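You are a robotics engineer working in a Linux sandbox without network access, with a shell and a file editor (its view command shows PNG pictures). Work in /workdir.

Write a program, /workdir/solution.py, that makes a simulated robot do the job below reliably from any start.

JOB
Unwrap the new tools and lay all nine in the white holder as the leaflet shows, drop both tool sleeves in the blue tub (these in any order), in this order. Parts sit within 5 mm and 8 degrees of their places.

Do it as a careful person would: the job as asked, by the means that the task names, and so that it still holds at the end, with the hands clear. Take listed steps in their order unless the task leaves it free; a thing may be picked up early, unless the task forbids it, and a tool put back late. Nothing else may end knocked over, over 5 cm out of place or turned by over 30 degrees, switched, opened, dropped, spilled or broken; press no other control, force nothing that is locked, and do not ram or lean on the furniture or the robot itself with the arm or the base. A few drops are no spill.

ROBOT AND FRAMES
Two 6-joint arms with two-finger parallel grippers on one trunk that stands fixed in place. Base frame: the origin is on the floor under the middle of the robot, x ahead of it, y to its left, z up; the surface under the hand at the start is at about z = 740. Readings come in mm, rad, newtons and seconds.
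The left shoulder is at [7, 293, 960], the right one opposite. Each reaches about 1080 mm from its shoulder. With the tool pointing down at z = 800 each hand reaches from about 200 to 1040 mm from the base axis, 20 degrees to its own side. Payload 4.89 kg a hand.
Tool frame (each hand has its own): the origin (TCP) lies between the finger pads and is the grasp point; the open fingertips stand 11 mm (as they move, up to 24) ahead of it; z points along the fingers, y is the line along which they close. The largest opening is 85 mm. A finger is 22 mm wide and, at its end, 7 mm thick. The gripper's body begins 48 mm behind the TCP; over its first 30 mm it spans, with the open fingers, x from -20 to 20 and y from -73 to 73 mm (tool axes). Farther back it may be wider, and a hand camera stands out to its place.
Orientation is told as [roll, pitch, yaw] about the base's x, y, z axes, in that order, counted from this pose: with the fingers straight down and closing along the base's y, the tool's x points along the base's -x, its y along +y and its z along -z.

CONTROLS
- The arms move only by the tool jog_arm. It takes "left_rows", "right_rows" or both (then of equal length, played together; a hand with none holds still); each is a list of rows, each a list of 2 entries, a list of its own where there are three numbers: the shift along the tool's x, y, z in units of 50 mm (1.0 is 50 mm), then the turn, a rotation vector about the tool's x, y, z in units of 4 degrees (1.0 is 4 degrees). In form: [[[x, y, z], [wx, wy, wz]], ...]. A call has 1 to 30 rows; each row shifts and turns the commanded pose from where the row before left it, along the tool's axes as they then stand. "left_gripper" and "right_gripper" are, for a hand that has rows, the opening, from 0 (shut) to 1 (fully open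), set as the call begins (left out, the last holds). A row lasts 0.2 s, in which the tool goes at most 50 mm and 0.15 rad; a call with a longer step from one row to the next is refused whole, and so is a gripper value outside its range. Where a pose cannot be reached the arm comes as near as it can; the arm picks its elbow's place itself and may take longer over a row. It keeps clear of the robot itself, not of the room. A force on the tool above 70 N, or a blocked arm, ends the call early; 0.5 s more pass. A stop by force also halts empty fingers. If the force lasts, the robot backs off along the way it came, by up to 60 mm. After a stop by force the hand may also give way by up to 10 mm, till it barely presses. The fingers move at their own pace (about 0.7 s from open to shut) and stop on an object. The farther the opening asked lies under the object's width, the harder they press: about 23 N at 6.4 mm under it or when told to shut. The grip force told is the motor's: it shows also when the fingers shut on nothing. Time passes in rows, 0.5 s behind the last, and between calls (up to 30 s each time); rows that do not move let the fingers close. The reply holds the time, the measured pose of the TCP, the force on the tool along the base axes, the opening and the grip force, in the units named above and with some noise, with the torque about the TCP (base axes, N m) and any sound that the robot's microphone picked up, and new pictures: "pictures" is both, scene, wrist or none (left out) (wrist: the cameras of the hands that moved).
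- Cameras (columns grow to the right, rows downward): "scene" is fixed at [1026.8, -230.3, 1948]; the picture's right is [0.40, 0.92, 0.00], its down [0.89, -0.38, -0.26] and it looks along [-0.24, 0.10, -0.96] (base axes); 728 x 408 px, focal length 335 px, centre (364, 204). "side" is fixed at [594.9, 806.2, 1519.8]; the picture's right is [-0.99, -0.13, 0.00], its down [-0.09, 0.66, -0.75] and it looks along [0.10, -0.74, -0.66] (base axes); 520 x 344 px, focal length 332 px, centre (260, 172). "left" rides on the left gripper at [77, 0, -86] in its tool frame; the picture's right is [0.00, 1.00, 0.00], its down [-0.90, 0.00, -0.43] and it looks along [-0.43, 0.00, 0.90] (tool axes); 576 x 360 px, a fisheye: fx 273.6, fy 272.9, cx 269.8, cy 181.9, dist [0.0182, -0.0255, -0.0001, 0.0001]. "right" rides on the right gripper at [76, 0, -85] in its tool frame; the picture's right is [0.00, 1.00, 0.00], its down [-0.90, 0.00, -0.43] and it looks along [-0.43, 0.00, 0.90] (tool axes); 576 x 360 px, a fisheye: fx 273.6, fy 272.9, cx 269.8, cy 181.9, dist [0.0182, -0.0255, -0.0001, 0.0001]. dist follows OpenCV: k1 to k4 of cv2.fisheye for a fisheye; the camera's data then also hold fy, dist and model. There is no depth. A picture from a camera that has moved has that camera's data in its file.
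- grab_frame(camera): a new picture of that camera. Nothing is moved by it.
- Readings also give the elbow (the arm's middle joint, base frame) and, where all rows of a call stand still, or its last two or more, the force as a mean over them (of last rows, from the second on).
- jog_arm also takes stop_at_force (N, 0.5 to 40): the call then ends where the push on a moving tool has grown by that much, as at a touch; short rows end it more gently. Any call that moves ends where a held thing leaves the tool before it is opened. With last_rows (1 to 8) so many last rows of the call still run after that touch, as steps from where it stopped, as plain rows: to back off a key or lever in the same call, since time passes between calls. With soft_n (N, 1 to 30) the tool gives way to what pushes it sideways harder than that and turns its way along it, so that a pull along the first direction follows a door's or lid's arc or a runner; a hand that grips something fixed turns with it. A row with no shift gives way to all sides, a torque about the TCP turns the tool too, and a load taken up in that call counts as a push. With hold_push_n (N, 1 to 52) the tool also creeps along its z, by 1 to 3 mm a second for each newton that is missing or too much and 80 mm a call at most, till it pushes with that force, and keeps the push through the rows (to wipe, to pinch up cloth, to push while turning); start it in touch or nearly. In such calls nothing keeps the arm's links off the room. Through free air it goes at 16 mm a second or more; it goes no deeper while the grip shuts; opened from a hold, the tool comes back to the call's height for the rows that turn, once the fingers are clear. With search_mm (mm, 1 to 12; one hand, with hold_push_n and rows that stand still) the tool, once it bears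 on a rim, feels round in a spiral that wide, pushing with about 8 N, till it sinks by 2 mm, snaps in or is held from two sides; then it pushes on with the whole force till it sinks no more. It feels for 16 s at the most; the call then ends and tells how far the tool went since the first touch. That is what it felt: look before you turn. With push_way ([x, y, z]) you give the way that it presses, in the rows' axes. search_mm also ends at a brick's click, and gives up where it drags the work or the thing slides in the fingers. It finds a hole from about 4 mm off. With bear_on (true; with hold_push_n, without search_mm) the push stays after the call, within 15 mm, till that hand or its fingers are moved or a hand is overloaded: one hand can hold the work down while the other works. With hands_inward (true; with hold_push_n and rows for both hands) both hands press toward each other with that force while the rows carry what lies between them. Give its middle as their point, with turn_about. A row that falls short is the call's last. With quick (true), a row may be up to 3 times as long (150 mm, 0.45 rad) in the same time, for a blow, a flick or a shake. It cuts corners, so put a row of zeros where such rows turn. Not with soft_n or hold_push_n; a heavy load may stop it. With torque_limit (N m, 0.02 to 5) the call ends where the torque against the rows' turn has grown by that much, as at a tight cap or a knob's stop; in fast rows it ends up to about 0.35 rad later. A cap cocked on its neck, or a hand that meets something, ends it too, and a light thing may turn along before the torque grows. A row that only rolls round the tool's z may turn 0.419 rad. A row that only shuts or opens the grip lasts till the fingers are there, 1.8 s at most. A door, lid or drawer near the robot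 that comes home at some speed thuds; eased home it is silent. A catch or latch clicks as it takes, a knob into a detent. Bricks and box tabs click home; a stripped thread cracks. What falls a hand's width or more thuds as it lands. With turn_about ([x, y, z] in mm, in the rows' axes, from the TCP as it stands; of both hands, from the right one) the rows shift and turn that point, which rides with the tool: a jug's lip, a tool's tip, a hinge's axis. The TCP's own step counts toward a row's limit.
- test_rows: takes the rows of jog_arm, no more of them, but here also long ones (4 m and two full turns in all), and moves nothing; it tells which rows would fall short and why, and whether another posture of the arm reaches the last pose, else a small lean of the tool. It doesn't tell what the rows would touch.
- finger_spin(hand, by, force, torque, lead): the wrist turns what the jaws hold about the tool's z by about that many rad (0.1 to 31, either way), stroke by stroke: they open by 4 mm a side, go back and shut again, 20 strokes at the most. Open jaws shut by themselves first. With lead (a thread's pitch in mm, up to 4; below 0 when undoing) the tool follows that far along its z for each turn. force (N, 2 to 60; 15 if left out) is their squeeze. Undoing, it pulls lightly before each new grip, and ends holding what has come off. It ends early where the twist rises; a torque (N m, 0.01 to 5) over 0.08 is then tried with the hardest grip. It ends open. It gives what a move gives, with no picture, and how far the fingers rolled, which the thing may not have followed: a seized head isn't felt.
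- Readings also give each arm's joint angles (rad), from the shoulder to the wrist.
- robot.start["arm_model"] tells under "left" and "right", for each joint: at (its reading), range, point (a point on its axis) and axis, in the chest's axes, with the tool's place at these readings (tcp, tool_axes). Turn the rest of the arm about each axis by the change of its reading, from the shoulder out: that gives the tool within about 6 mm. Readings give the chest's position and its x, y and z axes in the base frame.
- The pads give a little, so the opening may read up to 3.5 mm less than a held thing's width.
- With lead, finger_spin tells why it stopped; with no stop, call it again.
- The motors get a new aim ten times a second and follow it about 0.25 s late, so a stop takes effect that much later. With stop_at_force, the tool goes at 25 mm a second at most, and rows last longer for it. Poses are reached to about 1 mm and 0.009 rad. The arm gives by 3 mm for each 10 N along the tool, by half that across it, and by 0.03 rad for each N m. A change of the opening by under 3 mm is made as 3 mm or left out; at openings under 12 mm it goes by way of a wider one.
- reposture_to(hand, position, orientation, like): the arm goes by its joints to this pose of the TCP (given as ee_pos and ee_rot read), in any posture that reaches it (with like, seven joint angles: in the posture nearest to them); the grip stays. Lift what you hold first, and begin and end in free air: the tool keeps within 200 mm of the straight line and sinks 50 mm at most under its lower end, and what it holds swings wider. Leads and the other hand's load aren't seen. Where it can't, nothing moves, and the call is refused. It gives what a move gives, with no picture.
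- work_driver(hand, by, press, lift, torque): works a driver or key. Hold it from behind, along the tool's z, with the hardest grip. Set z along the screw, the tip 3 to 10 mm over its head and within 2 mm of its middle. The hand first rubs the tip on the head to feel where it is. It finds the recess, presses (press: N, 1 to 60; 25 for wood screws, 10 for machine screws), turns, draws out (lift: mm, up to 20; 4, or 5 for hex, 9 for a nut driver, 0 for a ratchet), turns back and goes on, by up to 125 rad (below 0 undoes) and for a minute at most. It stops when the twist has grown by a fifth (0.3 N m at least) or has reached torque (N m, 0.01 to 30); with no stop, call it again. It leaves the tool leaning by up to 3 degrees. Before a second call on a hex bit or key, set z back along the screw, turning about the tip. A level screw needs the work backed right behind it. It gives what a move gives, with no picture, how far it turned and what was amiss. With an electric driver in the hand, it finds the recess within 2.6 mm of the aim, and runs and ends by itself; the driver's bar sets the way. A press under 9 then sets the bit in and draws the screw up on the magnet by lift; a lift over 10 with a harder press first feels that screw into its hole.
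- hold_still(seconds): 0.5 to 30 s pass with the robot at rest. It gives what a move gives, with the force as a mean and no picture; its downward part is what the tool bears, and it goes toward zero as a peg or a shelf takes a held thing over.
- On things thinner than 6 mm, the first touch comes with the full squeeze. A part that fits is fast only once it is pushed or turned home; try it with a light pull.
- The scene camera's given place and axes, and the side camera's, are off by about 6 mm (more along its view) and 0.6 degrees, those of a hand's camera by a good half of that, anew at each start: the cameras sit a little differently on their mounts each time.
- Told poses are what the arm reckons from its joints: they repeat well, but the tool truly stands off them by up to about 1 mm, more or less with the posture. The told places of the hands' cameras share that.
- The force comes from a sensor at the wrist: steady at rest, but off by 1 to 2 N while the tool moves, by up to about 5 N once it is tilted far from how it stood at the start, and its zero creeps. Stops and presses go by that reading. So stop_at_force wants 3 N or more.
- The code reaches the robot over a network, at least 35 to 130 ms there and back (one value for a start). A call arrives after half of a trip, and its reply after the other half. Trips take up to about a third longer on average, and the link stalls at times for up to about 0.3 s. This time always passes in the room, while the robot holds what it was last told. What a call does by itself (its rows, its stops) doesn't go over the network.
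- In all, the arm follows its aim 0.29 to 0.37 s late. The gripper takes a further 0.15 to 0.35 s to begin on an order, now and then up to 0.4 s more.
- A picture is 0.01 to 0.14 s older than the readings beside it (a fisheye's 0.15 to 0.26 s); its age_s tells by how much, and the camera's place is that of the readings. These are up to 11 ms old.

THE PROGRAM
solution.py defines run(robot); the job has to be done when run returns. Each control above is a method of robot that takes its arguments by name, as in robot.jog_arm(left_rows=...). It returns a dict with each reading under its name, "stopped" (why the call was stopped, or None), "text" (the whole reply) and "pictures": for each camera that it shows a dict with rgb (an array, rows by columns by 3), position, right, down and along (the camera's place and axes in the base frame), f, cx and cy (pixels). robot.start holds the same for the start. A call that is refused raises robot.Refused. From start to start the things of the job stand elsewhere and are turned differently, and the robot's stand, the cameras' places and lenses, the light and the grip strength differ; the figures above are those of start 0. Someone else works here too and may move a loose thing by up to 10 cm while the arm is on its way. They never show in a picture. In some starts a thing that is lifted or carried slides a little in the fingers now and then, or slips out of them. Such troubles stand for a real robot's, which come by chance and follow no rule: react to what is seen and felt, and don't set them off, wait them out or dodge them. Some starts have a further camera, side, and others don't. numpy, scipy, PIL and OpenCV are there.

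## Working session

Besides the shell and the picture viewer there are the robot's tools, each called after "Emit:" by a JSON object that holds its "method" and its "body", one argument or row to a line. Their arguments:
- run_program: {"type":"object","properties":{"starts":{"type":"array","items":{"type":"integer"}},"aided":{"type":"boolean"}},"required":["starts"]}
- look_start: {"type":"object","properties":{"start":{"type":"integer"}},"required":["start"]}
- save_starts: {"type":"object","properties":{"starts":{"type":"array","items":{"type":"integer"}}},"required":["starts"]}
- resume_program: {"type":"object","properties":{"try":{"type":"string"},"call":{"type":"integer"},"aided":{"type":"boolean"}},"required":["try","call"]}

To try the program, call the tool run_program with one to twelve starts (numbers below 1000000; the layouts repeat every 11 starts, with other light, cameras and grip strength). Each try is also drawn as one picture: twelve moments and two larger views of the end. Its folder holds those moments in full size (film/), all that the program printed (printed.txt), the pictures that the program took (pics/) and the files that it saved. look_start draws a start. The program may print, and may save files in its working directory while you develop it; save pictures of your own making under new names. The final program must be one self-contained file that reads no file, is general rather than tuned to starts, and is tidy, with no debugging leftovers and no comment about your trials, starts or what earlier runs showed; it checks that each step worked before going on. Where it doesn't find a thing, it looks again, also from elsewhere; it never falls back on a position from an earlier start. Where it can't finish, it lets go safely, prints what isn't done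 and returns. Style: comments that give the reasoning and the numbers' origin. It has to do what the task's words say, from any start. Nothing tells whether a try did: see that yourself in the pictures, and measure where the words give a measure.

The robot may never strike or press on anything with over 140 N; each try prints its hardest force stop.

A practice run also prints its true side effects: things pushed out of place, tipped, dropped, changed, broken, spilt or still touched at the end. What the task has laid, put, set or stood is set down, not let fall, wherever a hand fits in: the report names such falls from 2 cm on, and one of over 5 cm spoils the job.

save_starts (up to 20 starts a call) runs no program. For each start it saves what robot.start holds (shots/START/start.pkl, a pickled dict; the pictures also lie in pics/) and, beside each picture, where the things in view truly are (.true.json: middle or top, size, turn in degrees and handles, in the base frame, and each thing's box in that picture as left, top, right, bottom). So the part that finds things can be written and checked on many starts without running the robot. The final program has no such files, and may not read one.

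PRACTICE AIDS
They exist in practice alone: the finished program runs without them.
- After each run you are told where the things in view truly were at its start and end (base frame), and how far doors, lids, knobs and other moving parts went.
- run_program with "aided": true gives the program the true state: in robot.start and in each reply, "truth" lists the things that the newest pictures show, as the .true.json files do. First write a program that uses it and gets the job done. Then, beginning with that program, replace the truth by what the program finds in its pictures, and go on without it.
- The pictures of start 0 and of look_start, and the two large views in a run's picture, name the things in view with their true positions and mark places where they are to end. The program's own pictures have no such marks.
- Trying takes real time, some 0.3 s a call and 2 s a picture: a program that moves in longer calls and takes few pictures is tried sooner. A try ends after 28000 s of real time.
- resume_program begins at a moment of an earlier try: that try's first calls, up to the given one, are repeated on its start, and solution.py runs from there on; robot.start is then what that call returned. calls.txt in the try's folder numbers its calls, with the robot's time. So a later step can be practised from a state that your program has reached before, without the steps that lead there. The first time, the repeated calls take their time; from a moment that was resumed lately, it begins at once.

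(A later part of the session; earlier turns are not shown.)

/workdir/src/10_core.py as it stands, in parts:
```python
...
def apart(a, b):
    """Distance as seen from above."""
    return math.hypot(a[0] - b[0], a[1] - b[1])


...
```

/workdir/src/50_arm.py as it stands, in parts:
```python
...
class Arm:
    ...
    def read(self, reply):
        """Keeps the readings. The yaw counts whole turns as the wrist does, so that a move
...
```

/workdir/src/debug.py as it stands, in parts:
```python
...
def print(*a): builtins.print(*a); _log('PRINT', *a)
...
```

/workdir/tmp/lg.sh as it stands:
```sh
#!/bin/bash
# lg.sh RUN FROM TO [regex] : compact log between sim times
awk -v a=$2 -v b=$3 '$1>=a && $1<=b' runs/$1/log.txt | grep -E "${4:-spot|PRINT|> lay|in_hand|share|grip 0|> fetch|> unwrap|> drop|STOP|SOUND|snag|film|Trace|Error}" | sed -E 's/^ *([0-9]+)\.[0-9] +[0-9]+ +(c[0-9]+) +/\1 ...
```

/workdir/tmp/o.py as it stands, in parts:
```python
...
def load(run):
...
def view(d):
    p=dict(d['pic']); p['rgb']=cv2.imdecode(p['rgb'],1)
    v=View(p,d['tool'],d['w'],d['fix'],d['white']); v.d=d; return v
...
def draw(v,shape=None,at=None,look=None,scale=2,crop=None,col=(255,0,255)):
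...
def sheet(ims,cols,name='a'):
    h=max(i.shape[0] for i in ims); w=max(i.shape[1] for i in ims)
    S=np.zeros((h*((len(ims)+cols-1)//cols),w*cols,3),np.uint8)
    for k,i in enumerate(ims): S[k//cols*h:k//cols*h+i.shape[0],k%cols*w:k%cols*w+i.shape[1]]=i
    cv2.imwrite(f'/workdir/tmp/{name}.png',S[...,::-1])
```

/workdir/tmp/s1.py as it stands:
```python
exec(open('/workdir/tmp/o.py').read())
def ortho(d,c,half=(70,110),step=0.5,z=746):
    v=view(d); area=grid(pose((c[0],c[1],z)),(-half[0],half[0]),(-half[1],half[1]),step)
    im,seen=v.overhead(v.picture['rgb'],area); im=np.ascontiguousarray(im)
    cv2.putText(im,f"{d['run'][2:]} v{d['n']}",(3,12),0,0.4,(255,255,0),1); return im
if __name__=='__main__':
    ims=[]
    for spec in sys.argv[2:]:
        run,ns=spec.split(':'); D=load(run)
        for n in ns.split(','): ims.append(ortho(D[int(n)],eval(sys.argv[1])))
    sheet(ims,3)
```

View /workdir/tmp/a.png

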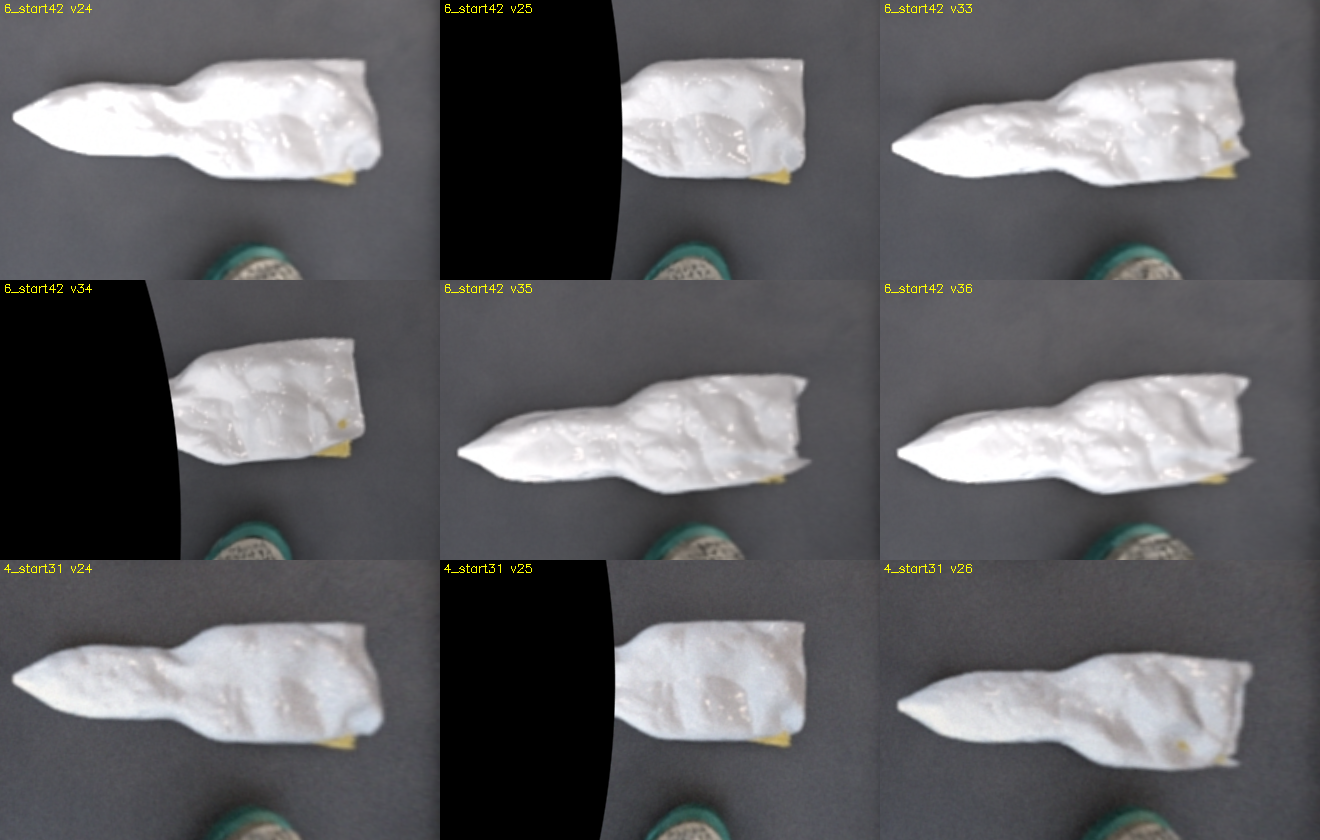

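```bash
cd /workdir && ls dev; cat dev/e8.py | cut -c1-220; for s in 9 20 31 42 53 64 75; do echo "== $s"; head -c 700 runs/012_start$s/printed.txt; done; grep -E "feel|grip " runs/014_start31/log.txt | sed -n 6,14p | cut -c1-160
```

```text
aid.py
base.py
e1.py
e2.py
e3.py
e4.py
e5.py
e6.py
e7.py
e8.py
def run(robot):
    b = Aid(robot); b.setup(); h = 'right'
    V = int(np.argmin(abs(np.array([556.1,472.3,544.1,552.9,555.0,593.8,540.9]) - robot.start['left_ee_pos'][0])))
    def show(tag, cam='left'):
        b.look(cam); T = b.truth
        c = [t for t in T if 'cream' in t['name']]; s = [t for t in T if t['name'] == 'tool sleeve' and t['centre'][0] > 590]
        d = c and s and (np.array(c[0]['centre']) - s[0]['centre']).round()
        print(tag, c and (c[0]['centre'], c[0]['yaw'], c[0]['tilt']), 'apart', d, 'w', b.last['right_width'], b.last['left_width'], b.last['right_ft_force'], b.last['left_ft_force'], round(time.time() - b.t0))
    def finish(p):
        b.move('left', (690, -150, 880), rot(-90, -35), grip=85)
        b.move(h, p + [0, 0, 40], rot(90), grip=40); b.move(h, p, rot(90), step=20); b.grip(h, 0); show('tip')
        b.move(h, p + [0, 18, 98], rot(90), step=20); show('up')
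        b.move(h, p + [0, -40, 110], rot(90), step=20); show('back')
        builtins.print('variant', V)
    H = b.H; p = np.array([664, -511, 765.5]); g = np.array([663.5, -457, 766.3])
    if V == 4:
        b.move('left', (690, -170, 860), rot(-90, -35))
        q = np.array([690, -338, 765.5])
        b.move(h, q + [0, 0, 70], rot(90), grip=25); b.move(h, q, rot(90), step=20); b.grip(h, 0); show('corner pinch')
        b.move(h, q + [10, -30, 90], rot(90), step=20); show('corner up')
        b.move(h, q + [0, -5, 25], rot(90), step=20); b.move(h, q + [12, 0, 2], rot(90), step=10); b.grip(h, 25); show('down')
        b.move(h, q + [0, 0, 80], rot(90)); b.look('left')
        t = [t for t in b.truth if t['name'] == 'tool sleeve' and t['centre'][0] > 590][0]
        c = np.array(t['corners']); end = c[np.argsort(c[:, 1])[:2]].mean(0)
        b.move(h, [end[0], end[1], 850], rot(90))
        return finish(np.array([end[0], end[1] + 6, 765.5]))
    b.move('left', H + [-25, 300, 150], rot(-90, -15), grip=30)
    b.move(h, g + [0, 0, 70], rot(90), grip=45); b.move(h, g, rot(87), step=20); b.grip(h, 0); show('held', 'right')
    b.move(h, g + [0, 0, 80], rot(90), step=25)
    if V in (0, 5, 6):
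        G = H + [-25, 55, 26.3 + 1]
        b.move(h, G + [0, 0, 70], rot(90, 0), step=40); b.move(h, G, rot(90, 0), step=15); show('laid')
        if V == 0:
            q = G + [20, 108.5 + 13, -1]
            b.move('left', q + [0, 0, 50], rot(-90), grip=30); show('over')
            b.move('left', q, rot(-90), step=15); b.grip('left', 0); show('pinch')
            b.move('left', q + [14, 0, 4], step=4); show('pull')
            b.move('left', q + [28, 0, 4], step=4, stop_at_force=6); show('pull')
            b.grip('left', 25); b.move('left', q + [20, 30, 70]); show('after')
        if V == 5:
            q = G + [8, 90, 12.5]
            b.move('left', q + [0, 30, 50], rot(-90, -20), grip=36); show('over')
            b.move('left', q + [0, 8, 2], rot(-90, -20), step=15); b.grip('left', 0); show('pinch')
            b.move('left', q + [18, 8, 2], step=4, stop_at_force=6); show('pull')
            b.move('left', q + [34, 8, -2], step=4, stop_at_force=6); show('pull')
            b.grip('left', 25); b.move('left', q + [20, 50, 70]); show('after')
        if V == 6:
            q = G + [8, 97, 14]
            b.move('left', q + [0, 30, 50], rot(-90, -10), grip=0); b.move('left', q + [0, 4, 12], rot(-90, -10)); show('over')
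            b.move('left', q + [0, 4, -4], step=3, stop_at_force=5); show('press')
            b.move('left', b.pos('left') + [12, 0, 0], step=3); show('swipe')
            b.move('left', b.pos('left') + [14, 0, -2], step=3); show('swipe')
            b.move('left', q + [20, 50, 70]); show('after')
        b.move(h, G + [0, 0, 70], rot(90), step=25)
    if V == 1:
        G = H + [136 - 5, -180, 26.3 + 6]
        b.move('left', H + [136, 80, 70], rot(-90, -45), grip=85)
        b.move(h, G + [0, 0, 60], rot(90, 5), step=40); b.move(h, G, rot(90, 5), step=10); show('laid')
        for i in range(2):
            b.move(h, G + [-27, 0, 0], step=4); show('wipe')
            b.move(h, G + [-27, 0, 20], step=10); b.move(h, G + [0, 0, 20]); show('lifted')
            if i == 0: b.move(h, G + [0, 0, -2], step=10)
        b.move(h, G + [0, 0, 70], rot(90))
    if V == 2:
        G = H + [0, -279 - 100, 26.3 + 7 + 7]
        b.move('left', H + [0, -120, 100], rot(-90, -45), grip=85)
        b.move(h, G + [0, 0, 40], rot(90, 6)); b.move(h, G, rot(90, 6), step=10); show('laid')
        b.move(h, G + [0, 30, -1], step=5); show('scrape')
        b.move(h, G + [0, 60, -4], step=5); show('scrape')
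        b.move(h, G + [0, 60, 40], rot(90)); show('after')
    if V == 3:
        G = H + [40, -40, 150]; u = np.array([-.7071, .7071, 0]); v = np.array([.7071, .7071, 0]); ax = G + [0, 0, -20.3]
        b.move(h, G, rot(135), step=40)
        E = rot(45, 0, -90)
        b.move('left', ax + 230 * u + 22 * v + [0, 0, 60], E, grip=45); b.move('left', ax + 160 * u + 22 * v, E); show('before')
        q = ax + (82 + 24.8) * u + 22 * v
        b.move('left', q, E, step=15); b.grip('left', 14); show('shut')
        b.move('left', q + 12 * v, step=3); show('pull')
        b.grip('left', 0); b.move('left', q + 26 * v, step=3, stop_at_force=6); show('pull')
        b.grip('left', 40); b.move('left', q + 70 * u); show('after')
        b.move('left', H + [-25, 300, 200], rot(-45, 0, -20))
    b.move(h, g + [0, 0, 80], rot(90), step=40); b.move(h, g + [0, 0, 1], rot(90), step=20); b.grip(h, 40); show('put back', 'right')
    b.move(h, g + [0, 0, 40], rot(90))
    finish(p)
== 9
variant 0
== 20
variant 1
== 31
variant 2
== 42
variant 3
== 53
variant 4
== 64
variant 5
== 75
variant 6
 135.0   311 c82    grip 30 -> 29.6
 154.9   339 c93      feel [691.0, -340.6, 764.4, 0.0, 0.0, 89.5] at [691.5, -340.7, 773.0, 0.0, 0.0, 89.4] left 8.62
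 156.3   347 c94      grip 0 -> 0.8
 161.6   380 c97     grip 25 -> 25.2
 178.7   400 c108    feel [678.3, -510.3, 764.4, 0.0, 0.0, 89.0] at [678.2, -510.1, 764.9, 0.3, 0.0, 89.0] left 0.55
 180.3   412 c109    grip 0 -> 2.1
 192.5   521 c114   feel [649.5, -815.2, 766.9, 0.0, 0.0, 89.4] at [649.1, -814.5, 766.5, -0.2, 0.1, 89.4] left 0.84
 193.9   528 c115   grip 30 -> 30.4
 224.0   562 c131    feel [811.0, 380.5, 766.9, 0.0, 0.0, 90.3] at [811.8, 380.1, 767.6, -0.1, 0.0, 90.6] left 1.11
```

```bash
cd /workdir && python3 - <<'EOF'
import sys
sys.argv=['']
exec(open('/workdir/tmp/s1.py').read().split("if __name__=='__main__'")[0])
D=load('016_start42')
ims=[ortho(D[n],(705,-425),half=(70,110)) for n in (45,53,55,64,67,68)]
for n in (37,): ims.append(draw(view(D[n]),scale=2)[100:380,330:770])
print([(n,[t['centre'] for t in D[n]['truth'] if 'sleeve' in t['name']]) for n in (67,68,69,70)])
D=load('013_start9')
ims+=[ortho(D[n],(675,-415)) for n in (24,25)]
sheet(ims,3)
EOF
grep -E "feel|grip |snag|PRINT|view v|corner" runs/013_start9/log.txt | sed -n 22,50p | cut -c1-150
```

```text
[(67, [[543.0, -906.0, 750.0], [700.0, -429.0, 746.0]]), (68, [[543.0, -906.0, 750.0], [700.0, -429.0, 746.0]]), (69, [[543.0, -906.0, 750.0], [50.0, -484.0, 6.0]]), (70, [[543.0, -906.0, 750.0], [50.0, -484.0, 6.0]])]
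  93.3    72 c62    view v19 right [854.4, -343.2, 979.8, 0.1, 0.0, 89.8]
  96.4    74 c65    view v20 right [846.8, -134.2, 978.3, -0.4, 0.1, 89.7]
 110.4    94 c68     view v21 right [664.6, -428.1, 866.4, 0.0, -0.1, 89.7]
 113.7    97 c71    view v22 right [666.5, -314.2, 854.4, 0.1, 0.1, 89.7]
 113.7    97 c71    < snag_side -1
 113.7    97 c71    < find_corner [690.8, -338.0, 743.5, 0.0, 0.0, 89.8]
 113.7    97 c71    > free_snag right [690.8, -338.0, 743.5, 0.0, 0.0, 89.8] -1
 119.5   108 c74      feel [690.8, -338.0, 764.9, 0.0, 0.0, 89.8] at [690.9, -337.6, 765.1, 0.1, -0.2, 89.8] left 0.50
 121.1   118 c75      grip 0 -> 1.2
 126.3   182 c78     grip 25 -> 25.3
 130.3   189 c82     view v23 right [666.0, -427.7, 865.0, -0.1, -0.1, 89.7]
 133.2   191 c85    view v24 right [677.7, -457.0, 858.6, 0.1, 5.0, 92.8]
 144.0   199 c89     feel [680.5, -507.0, 764.9, 0.0, 0.0, 92.8] at [680.3, -506.9, 763.9, 0.0, -0.1, 92.8] left 1.02
 145.6   212 c90     grip 0 -> 1.6
 150.6   259 c93    view v25 left [676.9, -202.4, 948.3, -0.4, -24.8, -89.7]
 156.9   313 c94   PRINT Trying again: nothing came out of the short sleeve
 158.8   338 c95    grip 100.10 -> 85.1
 161.3   370 c97    feel [681.4, -507.1, 765.4, -0.3, -0.2, 92.8] at [681.7, -507.7, 776.8, -0.1, -0.1, 92.8] left 11.42
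 163.1   383 c98    grip 16.60 -> 16.3
 174.4   395 c103    view v26 right [594.4, -392.1, 929.0, 0.0, -0.1, 0.0]
 177.5   397 c106    view v27 right [775.2, -393.4, 929.0, 0.0, 0.0, -0.5]
 182.0   400 c109    view v28 right [803.9, -463.6, 929.0, 0.0, 0.2, 89.6]
 184.9   403 c112    view v29 right [806.2, -273.4, 929.4, 0.0, 0.2, 89.6]
 188.9   406 c115    view v30 right [797.6, -64.9, 930.2, 0.0, -0.2, 89.5]
 193.2   409 c118    view v31 right [666.9, -72.8, 928.9, 0.0, -0.2, -0.4]
 199.3   413 c121    view v32 right [604.4, -700.6, 929.2, -0.2, 0.2, -0.4]
 206.7   421 c124    view v33 right [675.6, -423.1, 866.4, -0.2, 0.0, 93.0]
 212.2   425 c127     view v34 right [645.3, -462.6, 979.3, 0.2, 0.1, -0.3]
 215.1   428 c130     view v35 right [823.9, -464.5, 979.0, -0.2, -0.1, -0.7]
```

View /workdir/tmp/a.png

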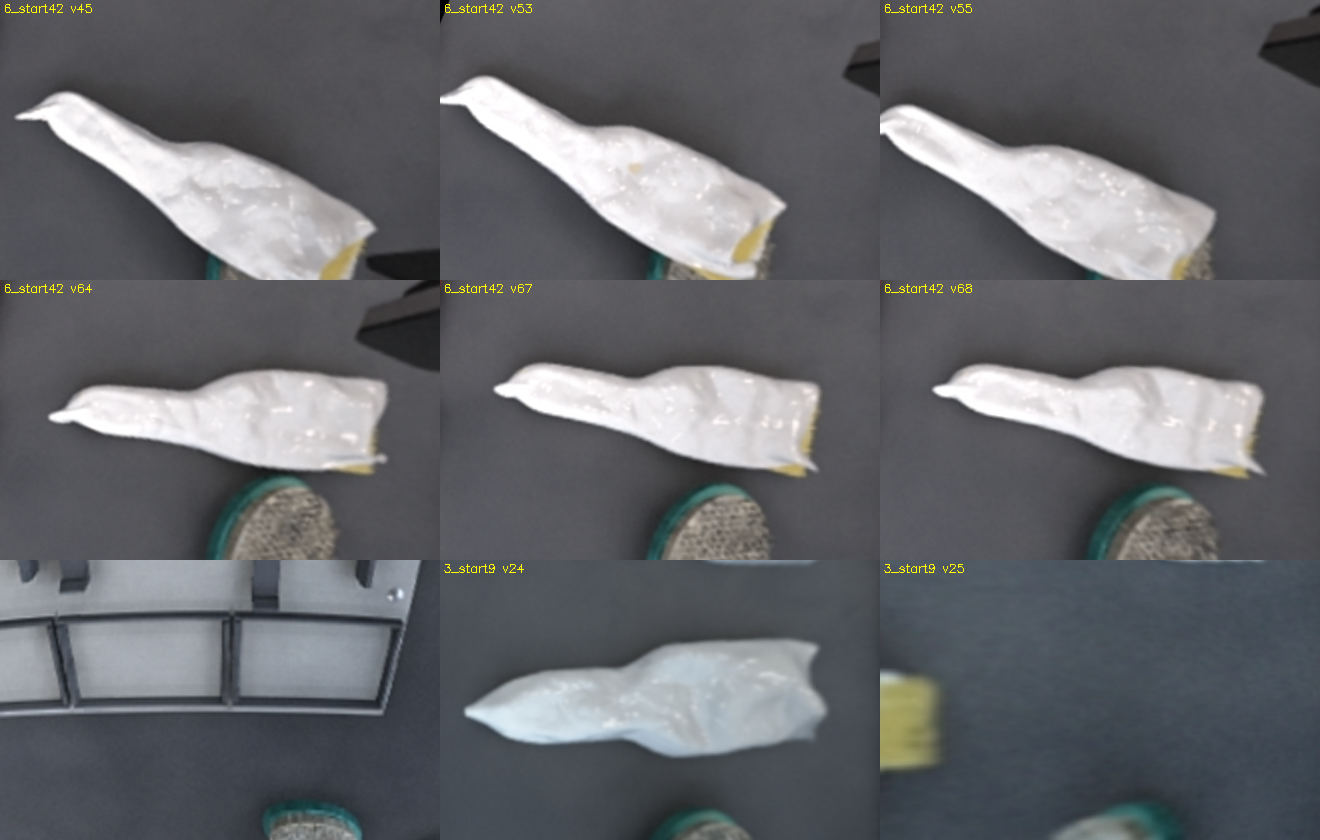

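```bash
cd /workdir && grep -n -B12 -A3 "did not get hold" runs/016_start43/log.txt | cut -c1-200 | sed -E 's/, /,/g; s/ +/ /g'; echo; grep -n -B14 -A2 "did not get hold" runs/016_start40/log.txt | cut -c1-200| sed -E 's/, /,/g; s/ +/ /g'; echo; grep -n -B14 -A2 "sleeve slipped" runs/016_start40/log.txt | cut -c1-200| sed -E 's/, /,/g; s/ +/ /g'; grep -h -E "FORCE|SOUND" runs/016_start*/log.txt | head
```

```text
352- 383.3 593 c237 spot tub [888.8,-57.2,776.0,-0.0,0.1,89.7] ERR [2.2,-1.2,-1.0,0.1,-0.3]
353- 383.3 593 c237 < inspect ([888.8,-57.2,776.0,-0.0,0.1,89.7],v57)
354- 383.3 593 c237 > inspect right vegetable brush 2
355- 387.4 597 c240 view v58 right [911.7,-250.4,870.2,0.0,0.0,15.6]
356- 387.4 597 c240 search [(1.03,913,-249,15),(0.52,766,-138,70)]
357- 387.4 597 c240 measure vegetable brush 2 [913.1,-249.2,750.4,0.0,0.0,15.0] -> ([911.4,-249.6,750.4,0.0,0.0,16.1],0.96) ERR [1.9,1.1,-1.6,0.0,0.1]
358- 387.4 597 c240 measure vegetable brush 2 [911.6,-250.7,750.4,0.0,-0.0,15.8] -> ([911.4,-249.6,750.4,0.0,0.0,16.1],0.96) ERR [1.9,1.1,-1.6,0.0,0.1]
359- 387.4 597 c240 spot vegetable brush 2 [911.4,-249.6,750.4,0.0,0.0,16.1] ERR [1.9,1.1,-1.6,0.0,0.1]
360- 387.4 597 c240 < inspect ([911.4,-249.6,750.4,0.0,0.0,16.1],v58)
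361- 387.4 597 c240 > fetch right vegetable brush 2 [911.4,-249.6,750.4,0.0,0.0,16.1] ..
362- 387.4 598 c240 > pick right vegetable brush 2 [911.4,-249.6,750.4,0.0,0.0,16.1] grip[911.4,-249.6,761.6,0.0,0.0,-73.9]
363- 395.5 604 c242 feel [911.4,-249.6,761.6,0.0,0.0,-73.9] at [911.6,-249.3,773.6,-0.2,-0.1,-73.6] left 12.00
364: 395.5 604 c242 PRINT Trying again: the fingers did not get hold of the vegetable brush 2
365- 395.5 604 c242 > free_hands
366- 396.4 606 c243 grip 100.20 -> 84.8
367- 397.9 607 c244 > lay vegetable brush 2 1

425- 515.6 876 c316 measure tub [979.9,-4.1,776.6,0.0,0.1,88.6] -> ([979.8,-4.9,776.6,0.0,0.0,88.5],0.99) ERR [2.9,-2.2,-0.4,0.0,-0.5]
426- 515.6 876 c316 spot tub [979.8,-4.1,776.6,0.0,0.1,88.6] ERR [2.2,-2.1,-0.4,0.1,-0.4]
427- 515.6 876 c316 < inspect ([979.8,-4.1,776.6,0.0,0.1,88.6],v74)
428- 515.6 876 c316 > inspect right vegetable brush 2
429- 519.0 879 c319 view v75 right [948.1,-71.8,922.8,-9.3,-8.1,54.0]
430- 519.0 879 c319 search [(0.7,1049,-199,150),(0.29,1058,-157,10)]
431- 519.0 879 c319 measure vegetable brush 2 [1049.3,-199.4,751.0,0.0,0.0,150.0] -> ([1045.0,-199.4,751.0,-0.0,-0.0,143.5],0.88) ERR [-0.6,-0.9,-1.0,-0.0,-0.5]
432- 519.0 879 c319 measure vegetable brush 2 [1057.5,-157.5,751.0,0.0,0.0,10.0] -> ([1044.2,-157.0,751.0,-0.0,-0.0,3.2],0.20) ERR [-26.1,33.0,-1.0,-0.0,39.2]
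433- 519.0 879 c319 measure vegetable brush 2 [1045.8,-200.9,751.0,-0.0,0.0,143.4] -> ([1045.1,-199.4,751.0,-0.0,-0.0,143.4],0.93) ERR [-0.5,-0.9,-1.0,-0.0,-0.6]
434- 519.0 879 c319 spot vegetable brush 2 [1045.0,-199.4,751.0,-0.0,-0.0,143.5] ERR [-0.6,-0.9,-1.0,-0.0,-0.5]
435- 519.0 879 c319 < inspect ([1045.0,-199.4,751.0,-0.0,-0.0,143.5],v75)
436- 519.0 879 c319 > fetch right vegetable brush 2 [1045.0,-199.4,751.0,0.0,-0.0,143.5] ..
437- 519.0 879 c319 > pick right vegetable brush 2 [1045.0,-199.4,751.0,0.0,-0.0,143.5] grip[1039.4,-207.0,758.8,0.0,40.0,-126.5]
438- 522.9 882 c322 feel [1039.4,-207.0,758.8,0.0,40.0,-126.5] at [946.0,-79.8,917.0,-9.0,-7.3,46.1] left 223.47
439: 522.9 882 c322 PRINT Trying again: the fingers did not get hold of the vegetable brush 2
440- 522.9 882 c322 > free_hands
441- 523.9 883 c323 grip 100.10 -> 85.1

716- 769.3 1431 c484 view v114 right [772.4,-611.7,868.9,-0.2,0.0,59.6]
717- 769.3 1431 c484 spot short sleeve [769.7,-616.4,749.0,0.0,0.0,59.9] ERR [13.7,1.4,-3.0,0.0,0.0]
718- 769.3 1431 c484 < inspect ([769.7,-616.4,749.0,0.0,0.0,59.9],v114)
719- 769.3 1431 c484 > pinch right [769.7,-616.4,749.0,0.0,0.0,59.9] 24 1.50
720- 774.9 1440 c487 feel [769.7,-616.4,765.4,0.0,0.0,59.9] at [769.0,-616.7,766.4,-0.1,0.0,59.9] left 1.25
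721- 780.7 1461 c488 grip 0 -> 1.5
722- 780.7 1461 c488 < pinch [769.7,-616.4,765.4,0.0,0.0,59.9]
723- 793.1 1477 c492 view v115 right [969.0,-11.4,953.6,-26.3,-8.7,90.5]
724- 793.1 1477 c492 search [(0.57,982,23,90),(0.35,985,135,125),(0.25,1078,-36,110)]
725- 793.1 1477 c492 measure tub [982.2,22.8,776.5,0.0,0.0,90.0] -> ([981.4,11.4,776.5,0.0,-0.0,88.5],0.93) ERR [-13.4,-0.8,-0.5,-0.0,-0.5]
726- 793.1 1477 c492 measure tub [984.8,134.8,776.5,0.0,0.0,125.0] -> ([1000.6,154.7,776.5,-0.0,0.0,118.8],0.16) ERR [-157.0,15.9,-0.5,0.0,29.8]
727- 793.1 1477 c492 measure tub [1077.9,-35.7,776.5,0.0,0.0,110.0] -> ([1076.9,-10.0,776.5,0.0,-0.0,111.7],0.14) ERR [6.3,95.1,-0.5,-0.0,22.7]
728- 793.1 1477 c492 measure tub [980.1,-5.2,776.7,0.0,-0.0,88.5] -> ([981.0,-4.6,776.5,0.0,-0.1,88.5],0.98) ERR [2.6,-1.0,-0.5,-0.1,-0.5]
729- 793.1 1477 c492 spot tub [981.4,11.4,776.5,0.0,-0.0,88.5] ERR [-13.4,-0.8,-0.5,-0.0,-0.5]
730: 793.1 1477 c492 PRINT Trying again: the short sleeve slipped out
731- 793.1 1477 c492 > free_hands
732- 795.0 1479 c493 grip 15.00 -> 14.8
 345.6   975 c216    FORCE right [-13.6, -0.2, 44.4] [780.7, -396.7, 787.9]
 432.0  1173 c271    FORCE right [-0.7, -1.0, 11.3] [737.8, -347.5, 772.5]
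```

```bash
cd /workdir && for s in 33 34 35 36 37 38 39 40 41 42 43; do echo -n "$s: "; awk '/> drop_in_tub/{f=1} f' runs/016_start$s/log.txt | grep -E "grip 0 |film |sweep" | sed -E 's/^.*(grip 0 -> |film )//; s/ \[\[.*//' | tr '\n' ';'; echo; done; tail -n1 -q runs/016_start*/log.txt | cut -c1-60; head -c 600 runs/016_start33/calls.txt; ls runs/016_start33
```

```text
33: 2 0;2.0;1330 0;1325 0;1.6;2066 0;
34: 0 0;1.6;1482 0;1482 0;1.6;2059 0;
35: 0 0;1.5;1275 0;1269 0;1.5;1937 0;
36: 0 0;1.7;1093 0;1081 0;1.7;1778 0;
37: 0 0;1.5;1261 0;1263 0;1.5;1748 0;
38: 982 0;1.6;1788 0;1833 0;1.6;2210 0;
39: 258 0;1.6;1223 0;1228 0;1.6;1802 0;
40: 0 0;1.5;1347 0;1343 0;1.5;1330 0;1.9;2135 0;
41: 0 0;1.7;1451 0;1448 0;1.7;2290 0;
42: 0 0;1.5;1291 0;
43: 0 0;1.6;1302 0;1305 0;1.6;2177 0;
1137.8  2007 c693  PRINT All done.
 723.2  1479 c442  PRINT All done.
 697.1  1578 c411  PRINT All done.
 691.1  1859 c443  PRINT All done.
 673.6  2012 c412  PRINT All done.
 600.0  1188 c386  PRINT All done.
 713.2  1498 c431  PRINT All done.
 892.0  1681 c555  PRINT All done.
 630.5  1406 c376  PRINT All done.
1084.6  2067 c699  PRINT Not done: dropping the short sleeve
 652.3  1614 c408  PRINT All done.
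1 1.2 s jog_arm
2 3.3 s jog_arm
3 4.4 s hold_still
4 4.5 s grab_frame
5 6.1 s jog_arm
6 7.2 s hold_still
7 7.3 s grab_frame
8 8.6 s jog_arm
9 9.7 s hold_still
10 9.8 s grab_frame
11 13.0 s jog_arm
12 14.1 s hold_still
13 14.2 s grab_frame
14 19.7 s jog_arm
15 20.8 s hold_still
16 20.9 s grab_frame
17 22.3 s jog_arm
18 23.4 s hold_still
19 23.5 s grab_frame
20 26.0 s jog_arm
21 27.1 s hold_still
22 27.2 s grab_frame
23 32.8 s jog_arm
24 34.8 s jog_arm
25 36.1 s jog_arm
26 40.8 s jog_arm
27 43.7 s jog_arm
28 44.8 s hold_still
29 44.9 s grab_frame
30 46.5 s jog_arm
31 47.6 s hold_still
32 47.7 s calls.txt
data.pkl
film
film.png
log.txt
pics
printed.txt
solution.py
```

```bash
cd /workdir && sed -n 316,326p runs/016_start40/calls.txt; sed -n 441,470p runs/016_start40/log.txt | grep -vE "measure|search" | cut -c1-200| sed -E 's/, /,/g; s/ +/ /g'; python3 - <<'EOF'
import sys
exec(open('/workdir/tmp/o.py').read())
ims=[]
for run in ('016_start38','016_start39'):
    D=load(run); S=[d for d in D if d['stack']==['drop_in_tub','inspect'] and apart(d['tool'],d['seen']['tub'])<200]
    for d in (S[0],S[-1]):
        v=view(d); ims+= [draw(v,scale=0.8),draw(v,look='film',scale=0.8)]
sheet(ims,4)
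EOF
```

```text
316 515.7 s grab_frame
317 518.0 s jog_arm
318 519.0 s hold_still
319 519.1 s grab_frame
320 520.6 s jog_arm
321 522.0 s jog_arm
322 522.9 s jog_arm
323 523.9 s jog_arm
324 525.4 s jog_arm
325 527.5 s jog_arm
326 528.5 s hold_still
 523.9 883 c323 grip 100.10 -> 85.1
 525.4 884 c324 > lay vegetable brush 2 1
 525.4 884 c324 > inspect right tub
 528.5 888 c327 view v76 right [927.7,-20.4,943.7,-17.2,-5.8,89.5]
 528.5 888 c327 spot tub [980.0,-3.9,776.6,0.0,0.1,88.6] ERR [2.0,-2.0,-0.4,0.1,-0.4]
 528.5 888 c327 < inspect ([980.0,-3.9,776.6,0.0,0.1,88.6],v76)
 528.5 888 c327 > inspect right vegetable brush 2
 531.9 891 c330 view v77 right [948.3,-71.3,921.9,-9.1,-8.2,54.3]
 536.4 895 c333 view v78 right [984.5,-278.5,856.6,11.9,-13.5,-37.8]
 536.4 896 c333 spot vegetable brush 2 [1044.6,-199.9,750.9,2.3,-1.2,144.0] ERR [-0.6,-1.5,-1.1,-1.2,-0.0]
 536.4 896 c333 < inspect ([1044.6,-199.9,750.9,2.3,-1.2,144.0],v77)
 536.4 896 c333 > fetch right vegetable brush 2 [1044.6,-199.9,750.9,0.0,-1.2,144.0] ..
 536.4 896 c333 > pick right vegetable brush 2 [1044.6,-199.9,750.9,0.0,-1.2,144.0] grip[1039.1,-203.2,765.0,-10.0,-24.0,54.0]
 545.4 902 c335 feel [1039.1,-203.2,765.0,-10.0,-24.0,54.0] at [1039.2,-203.1,765.9,-10.0,-24.0,53.9] left 0.89
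 547.5 904 c336 grip 0 -> 73.6
 547.5 904 c336 < pick [-0.8,0.3,-16.6,24.1,-11.1,89.5]
 547.5 904 c336 > put right vegetable brush 2 [-0.8,0.3,-16.6,24.1,-11.1,89.5] [924.6,-279.9,751.0,0.0,0.0,144.0] False
 547.5 904 c336 way 13 [49,49,50,50,50,50,50]
 553.9 911 c339 feel [918.8,-283.0,758.2,-11.3,-24.0,54.5] at [919.1,-282.9,766.6,-11.4,-24.0,54.4] left 8.38
 555.2 913 c340 grip 83.60 -> 84.0
 556.7 914 c341 < lay False
```

View /workdir/tmp/a.png

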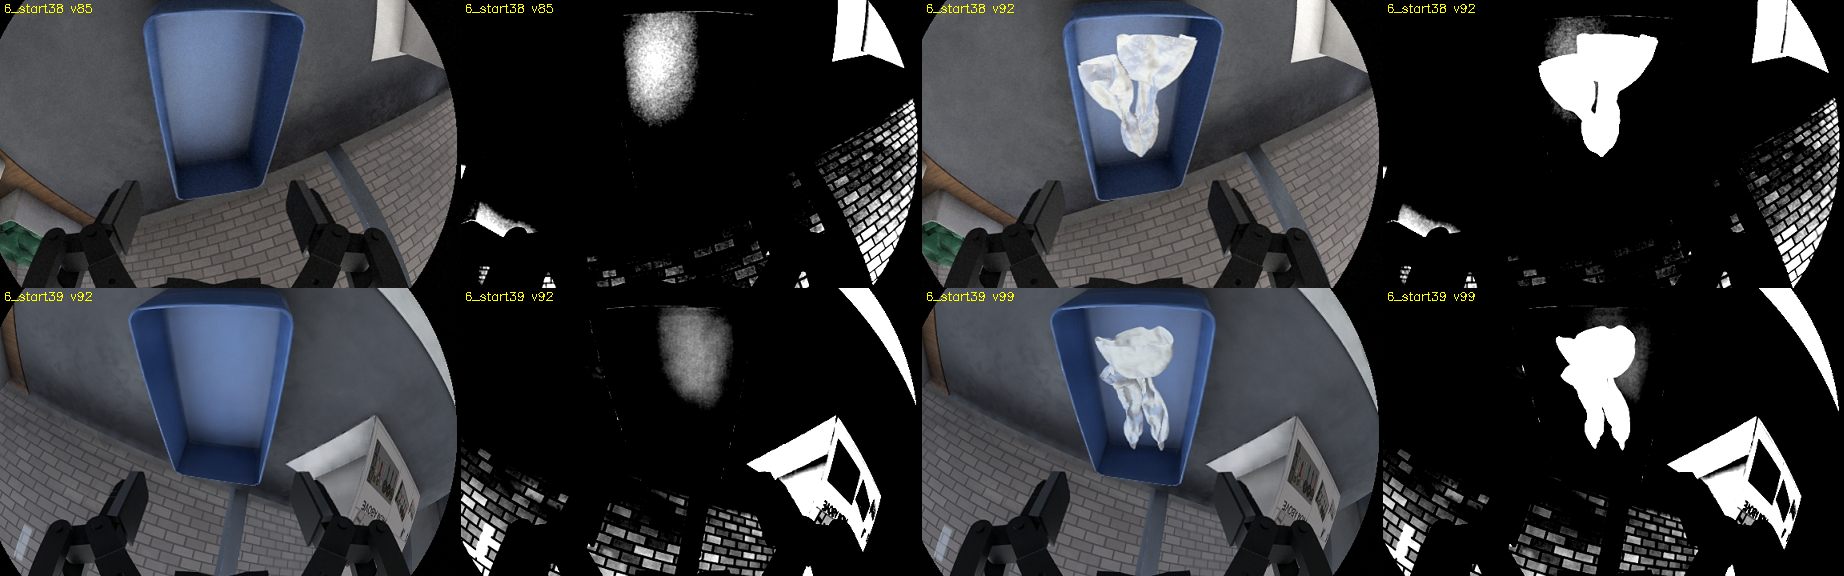

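```bash
cd /workdir && tmp/lg.sh 016_start33 190 1000 "PRINT|> lay|> fetch|> pick|> survey|> put|spot .*None" | sed -E 's/the right arm stopped: stopped//; s/; the commanded.*//; s/ grip\[.*//; s/(> put [a-z]+ [a-z0-9 ]+).*/\1/' | awk '/> lay .* 0$/{l=$0; next} {if(l)print l; l=""; print}' | cut -c1-110 | head -120
```

```text
206 c125 spot cream None 
232 c140 PRINT Trying again:  in row 5 (right hand): the held thing left the tool
242 c145 > survey right (cream) 2
272 c166 spot cream None 
298 c181 PRINT Trying again:  in row 5 (right hand): the held thing left the tool
308 c186 > survey right (cream) 0
327 c201 spot cream None 
351 c216 PRINT Trying again:  in row 6 (right hand): the held thing left the tool
362 c221 > survey right (cream) 1
390 c242 spot cream None 
431 c263 > lay orange 0
435 c264 > survey left (orange,blue pot brush,green pot brush) 0
453 c276 > pick left orange [881.2,368.7,753.6,0,-4,83.6]
462 c279 > put left orange 
473 c286 > lay orange 1
479 c292 > lay blue 0
484 c295 > pick left blue [619.5,329.6,753.6,0,-4,87.3]
492 c298 > put left blue 
505 c305 > lay blue 1
510 c311 > lay green 0
515 c314 > pick left green [739.7,349.6,753.6,0,-4,89.8]
524 c317 > put left green 
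528 c318 PRINT Trying again: the left arm stopped: stopped in row 17 (left hand): the held thing left the tool
531 c320 > lay green 1
542 c332 > fetch left green [730.6,149.5,786.4,0,-16.8,63.7] ..
542 c332 > pick left green [730.6,149.5,786.4,0,-16.8,63.7]
551 c335 > put left green 
560 c340 > lay green 2
563 c343 > pick left green [733.6,267.5,753.6,0,-4,8]
572 c346 > put left green 
573 c347 PRINT Trying again: the left arm stopped: stopped in row 6 (left hand): the held thing left the tool
576 c349 > lay green 3
588 c361 > fetch left green [713.2,258.1,757,0,-3.9,0.4] ..
588 c361 > pick left green [713.2,258.1,757,0,-3.9,0.4]
597 c364 > put left green 
605 c369 > lay green 4
608 c372 > pick left green [713.7,297.6,753.6,0,-4,0.7]
617 c375 > put left green 
629 c382 > lay green 5
635 c388 > lay ladle 0
644 c392 > pick right ladle [612.1,-500.4,745.9,0,-13,88.2]
652 c395 > put right ladle 
665 c402 > lay ladle 1
670 c408 > lay red 0
675 c411 > pick right red [785.9,-510.3,746,0,-0.1,83.3]
683 c414 > put right red 
694 c421 > lay red 1
700 c427 > lay cream 0
705 c430 > pick right cream [710.6,-421.9,745.9,0,0,92]
713 c433 > put right cream 
724 c440 > lay cream 1
729 c446 > lay veg 1 0
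737 c452 > fetch right veg 1 [942.4,-345.3,751.9,0,0,174.1] ..
737 c452 > pick right veg 1 [942.4,-345.3,751.9,0,0,174.1]
747 c455 > put right veg 1 
754 c460 > lay veg 1 1
764 c466 > pick right veg 1 [902.8,-345.6,751.9,0,0,173.6]
773 c469 > put right veg 1 
782 c476 > lay veg 1 2
787 c482 > lay veg 2 0
796 c488 > pick right veg 2 [896.4,-474,751.9,0,0,62.4]
806 c491 > put right veg 2 
817 c498 > lay veg 2 1
822 c504 > lay veg 3 0
826 c507 > fetch right veg 3 [1063.8,-536,751.9,0,0,40.7] ..
826 c507 > pick right veg 3 [1063.8,-536,751.9,0,0,40.7]
836 c510 > put right veg 3 
845 c515 > lay veg 3 1
848 c518 > pick right veg 3 [904.9,-536.6,751.9,0,0,39.2]
856 c521 > put right veg 3 
870 c529 > lay veg 3 2
875 c535 > lay orange 0
885 c542 > pick left orange [713,157.3,767.4,0,0.2,356.7]
893 c545 > put left orange 
901 c552 > lay orange 1
907 c558 > pick left orange [704,162.1,767.4,0,0.4,0.2]
915 c561 > put left orange 
923 c568 > lay orange 2
929 c574 > lay blue 0
936 c580 > fetch left blue [706.5,45.4,766.3,0,-3.9,14.9] ..
936 c580 > pick left blue [706.5,45.4,766.3,0,-3.9,14.9]
946 c583 > put left blue 
955 c588 > lay blue 1
958 c591 > pick left blue [705,284.4,753.6,0,-4,14.5]
967 c594 > put left blue 
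979 c601 > lay blue 2
```

```bash
cd /workdir && tmp/lg.sh 016_start33 135 432 "PRINT|spot (short|cream)|find_tip|feel|grip 0|< unwrap" | sed -E 's/the right arm stopped: stopped//; s/; the commanded.*//' | cut -c1-130; python3 - <<'EOF'
import sys
sys.argv=['']
exec(open('/workdir/tmp/s1.py').read().split("if __name__=='__main__'")[0])
D=load('016_start33')
S=[d for d in D if d['stack']==['unwrap'] and d['subject']=='short sleeve' and d['hand']=='right' and d['tool'][1]<-470]
sheet([ortho(d,(713,-490),half=(60,110)) for d in S],3)
for d in S: print(d['n'],[(t['centre'],t.get('yaw')) for t in d['truth'] if 'cream' in t['name'] or ('sleeve' in t['name'])])
EOF
```

```text
145 c87 spot short sleeve [717.2,-471.6,749.9,0,0,89.8] ERR [2.4,-4.2,3.9,0,0]
151 c93 < find_tip [714.2,-559.6,743.9,0,0,89.8]
162 c97 feel [714.2,-559.6,765.4,0,0,89.8] at [714.6,-559.4,765.6,0.1,0,89.8] left 0.50
163 c98 grip 0 -> 1.6
165 c99 PRINT Trying again:  in row 5 (right hand): the held thing left the tool
206 c125 spot cream None 
212 c128 spot short sleeve [717.7,-469.2,749.9,0,0,91] ERR [6.8,-3.9,3.9,0,0]
218 c134 < find_tip [717.2,-557.2,743.9,0,0,91]
229 c138 feel [717.2,-557.2,765.4,0,0,91] at [717.3,-557.1,765.6,0.3,0.2,91] left 0.25
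230 c139 grip 0 -> 1.6
232 c140 PRINT Trying again:  in row 5 (right hand): the held thing left the tool
272 c166 spot cream None 
278 c169 spot short sleeve [718.6,-469.3,749.9,0,0,91.6] ERR [6.5,-3.8,3.9,0,0]
285 c175 < find_tip [719.8,-557.3,743.9,0,0,91.6]
295 c179 feel [719.8,-557.3,765.4,0,0,91.6] at [719.3,-557.8,765.7,0.1,0.1,91.9] left 0.72
297 c180 grip 0 -> 1.6
298 c181 PRINT Trying again:  in row 5 (right hand): the held thing left the tool
327 c201 spot cream None 
332 c204 spot short sleeve [718.7,-465.1,749.9,0,0,91.3] ERR [10.8,-2.9,2.9,0,0]
338 c210 < find_tip [721.6,-557.1,743.9,0,0,91.3]
348 c214 feel [721.6,-557.1,765.4,0,0,91.3] at [721.5,-557.3,765.4,0,0,91.2] left 0.21
350 c215 grip 0 -> 1.6
351 c216 PRINT Trying again:  in row 6 (right hand): the held thing left the tool
390 c242 spot cream None 
396 c245 spot short sleeve [720.3,-465.8,749.9,0,0,93] ERR [9,-2.8,3.9,0,0]
403 c251 < find_tip [726.1,-551.6,743.9,0,0,93]
414 c255 feel [726.1,-551.6,765.4,0,0,93] at [727.3,-551.5,766.3,0,-0.2,93.1] left 1.50
415 c256 grip 0 -> 1.6
423 c259 spot cream [709.6,-428.2,745.5,0,-0.1,93.1] ERR [-6.2,0.7,-0.5,-0.1,1.1]
428 c261 feel [682.7,-892.4,767.9,0,0,89.3] at [682.9,-891.5,768.9,0,-0.1,89.5] left 1.37
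431 c263 < unwrap True
26 [([709.0, -440.0, 746.0], 89.0), ([574.0, -957.0, 750.0], None), ([713.0, -474.0, 746.0], None)]
36 [([710.0, -440.0, 746.0], 90.0), ([574.0, -957.0, 750.0], None), ([714.0, -476.0, 746.0], None)]
46 [([711.0, -442.0, 746.0], 90.0), ([574.0, -957.0, 750.0], None), ([715.0, -476.0, 746.0], None)]
54 [([712.0, -442.0, 746.0], 90.0), ([574.0, -957.0, 750.0], None), ([716.0, -476.0, 747.0], None)]
64 [([713.0, -442.0, 746.0], 92.0), ([574.0, -957.0, 750.0], None), ([718.0, -475.0, 746.0], None)]
```

View /workdir/tmp/a.png

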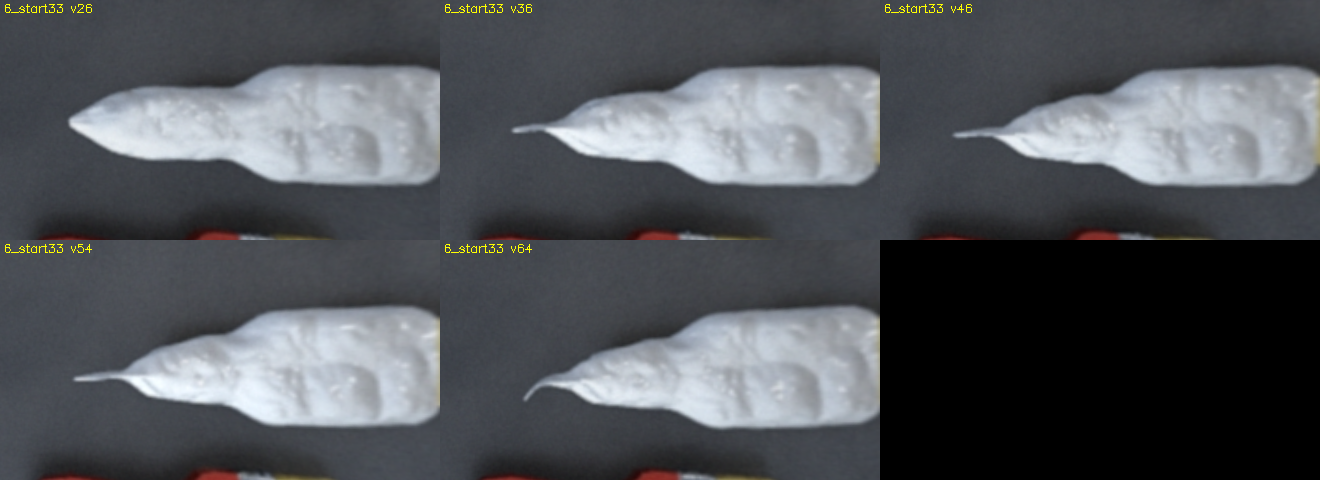

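```bash
cd /workdir && for r in runs/014_start* runs/016_start*; do echo -n "${r#runs/}: "; awk '/> (unwrap|lay|drop_in_tub)/{what=$5" "$6} /> pinch/{p=1} /grip 0 /{g=$NF} /left the tool/&&/PRINT/{match($0,/row [0-9]+/); printf "[%s g=%s %s] ", what,g,substr($0,RSTART,RLENGTH)}' $r/log.txt; echo -n " tips:"; awk '/< find_tip/{f=1} f&&/feel/{z=$0; sub(/.* at \[/,"",z); split(z,a,", "); h=a[3]} f&&/grip 0 /{printf " %s/%s", h,$NF; f=0}' $r/log.txt; echo; done; diff <(sed -n '/def pinch/,/def free_snag/p' runs/014_start22/solution.py) <(sed -n '/def pinch/,/def free_snag/p' src/70_job.py)
```

```text
014_start22:  tips: 764.8/1.5 764.4/1.5
014_start23: [lay red g=15.6 row 13]  tips: 764.0/1.5 765.5/1.5
014_start24:  tips: 764.7/1.7 763.2/1.7
014_start25:  tips: 764.8/1.6
014_start26:  tips: 764.0/1.5 765.0/1.5
014_start27:  tips: 764.4/1.7
014_start28:  tips: 762.4/1.6 763.6/1.6
014_start29:  tips: 764.2/1.5 763.4/1.5
014_start30:  tips: 764.3/1.7
014_start31:  tips: 764.2/1.6 764.9/2.1
014_start32: [lay orange g=18.0 row 6] [lay vegetable g=75.1 row 6]  tips: 765.2/1.7
016_start33: [unwrap short g=1.6 row 5] [unwrap short g=1.6 row 5] [unwrap short g=1.6 row 5] [unwrap short g=1.6 row 6] [lay green g=18.0 row 17] [lay green g=18.0 row 6]  tips: 765.9/1.6 765.6/1.6 765.6/1.6 765.7/1.6 765.4/1.6 766.3/1.6
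016_start34: [lay vegetable g=46.4 row 6]  tips: 764.4/1.6 764.4/1.6
016_start35:  tips: 762.9/1.5 765.1/1.5
016_start36:  tips: 764.1/1.7
016_start37:  tips: 764.2/1.5 764.8/1.5
016_start38:  tips: 764.7/1.6
016_start39:  tips: 764.3/1.6 763.9/1.6
016_start40: [unwrap short g=1.5 row 6]  tips: 764.0/1.5 764.9/1.5 765.0/1.5
016_start41:  tips: 764.8/1.7
016_start42: [unwrap short g=1.2 row 9] [lay ladle g=15.9 row 2]  tips: 764.2/1.5 765.0/1.5 774.1/1.2 764.3/0.0
016_start43:  tips: 764.2/1.6
1,2c1,2
<     def pinch(self, arm, point, opening):
<         """Closes the fingers on film lying on the table; their tips sweep 0.6 mm over it.
---
>     def pinch(self, arm, point, opening, gap=0.6):
>         """Closes the fingers on film lying on the table; their tips sweep `gap` mm over it.
4c4
<         tool = arm.wound(pose((*point[:2], arm.table + fingertip(0) + 0.6), point[5]))
---
>         tool = arm.wound(pose((*point[:2], arm.table + fingertip(0) + gap), point[5]))
59c59
<             arm.move(raised(rest, 35), step=30)
---
>             arm.move(raised(rest, 35), step=20)
```

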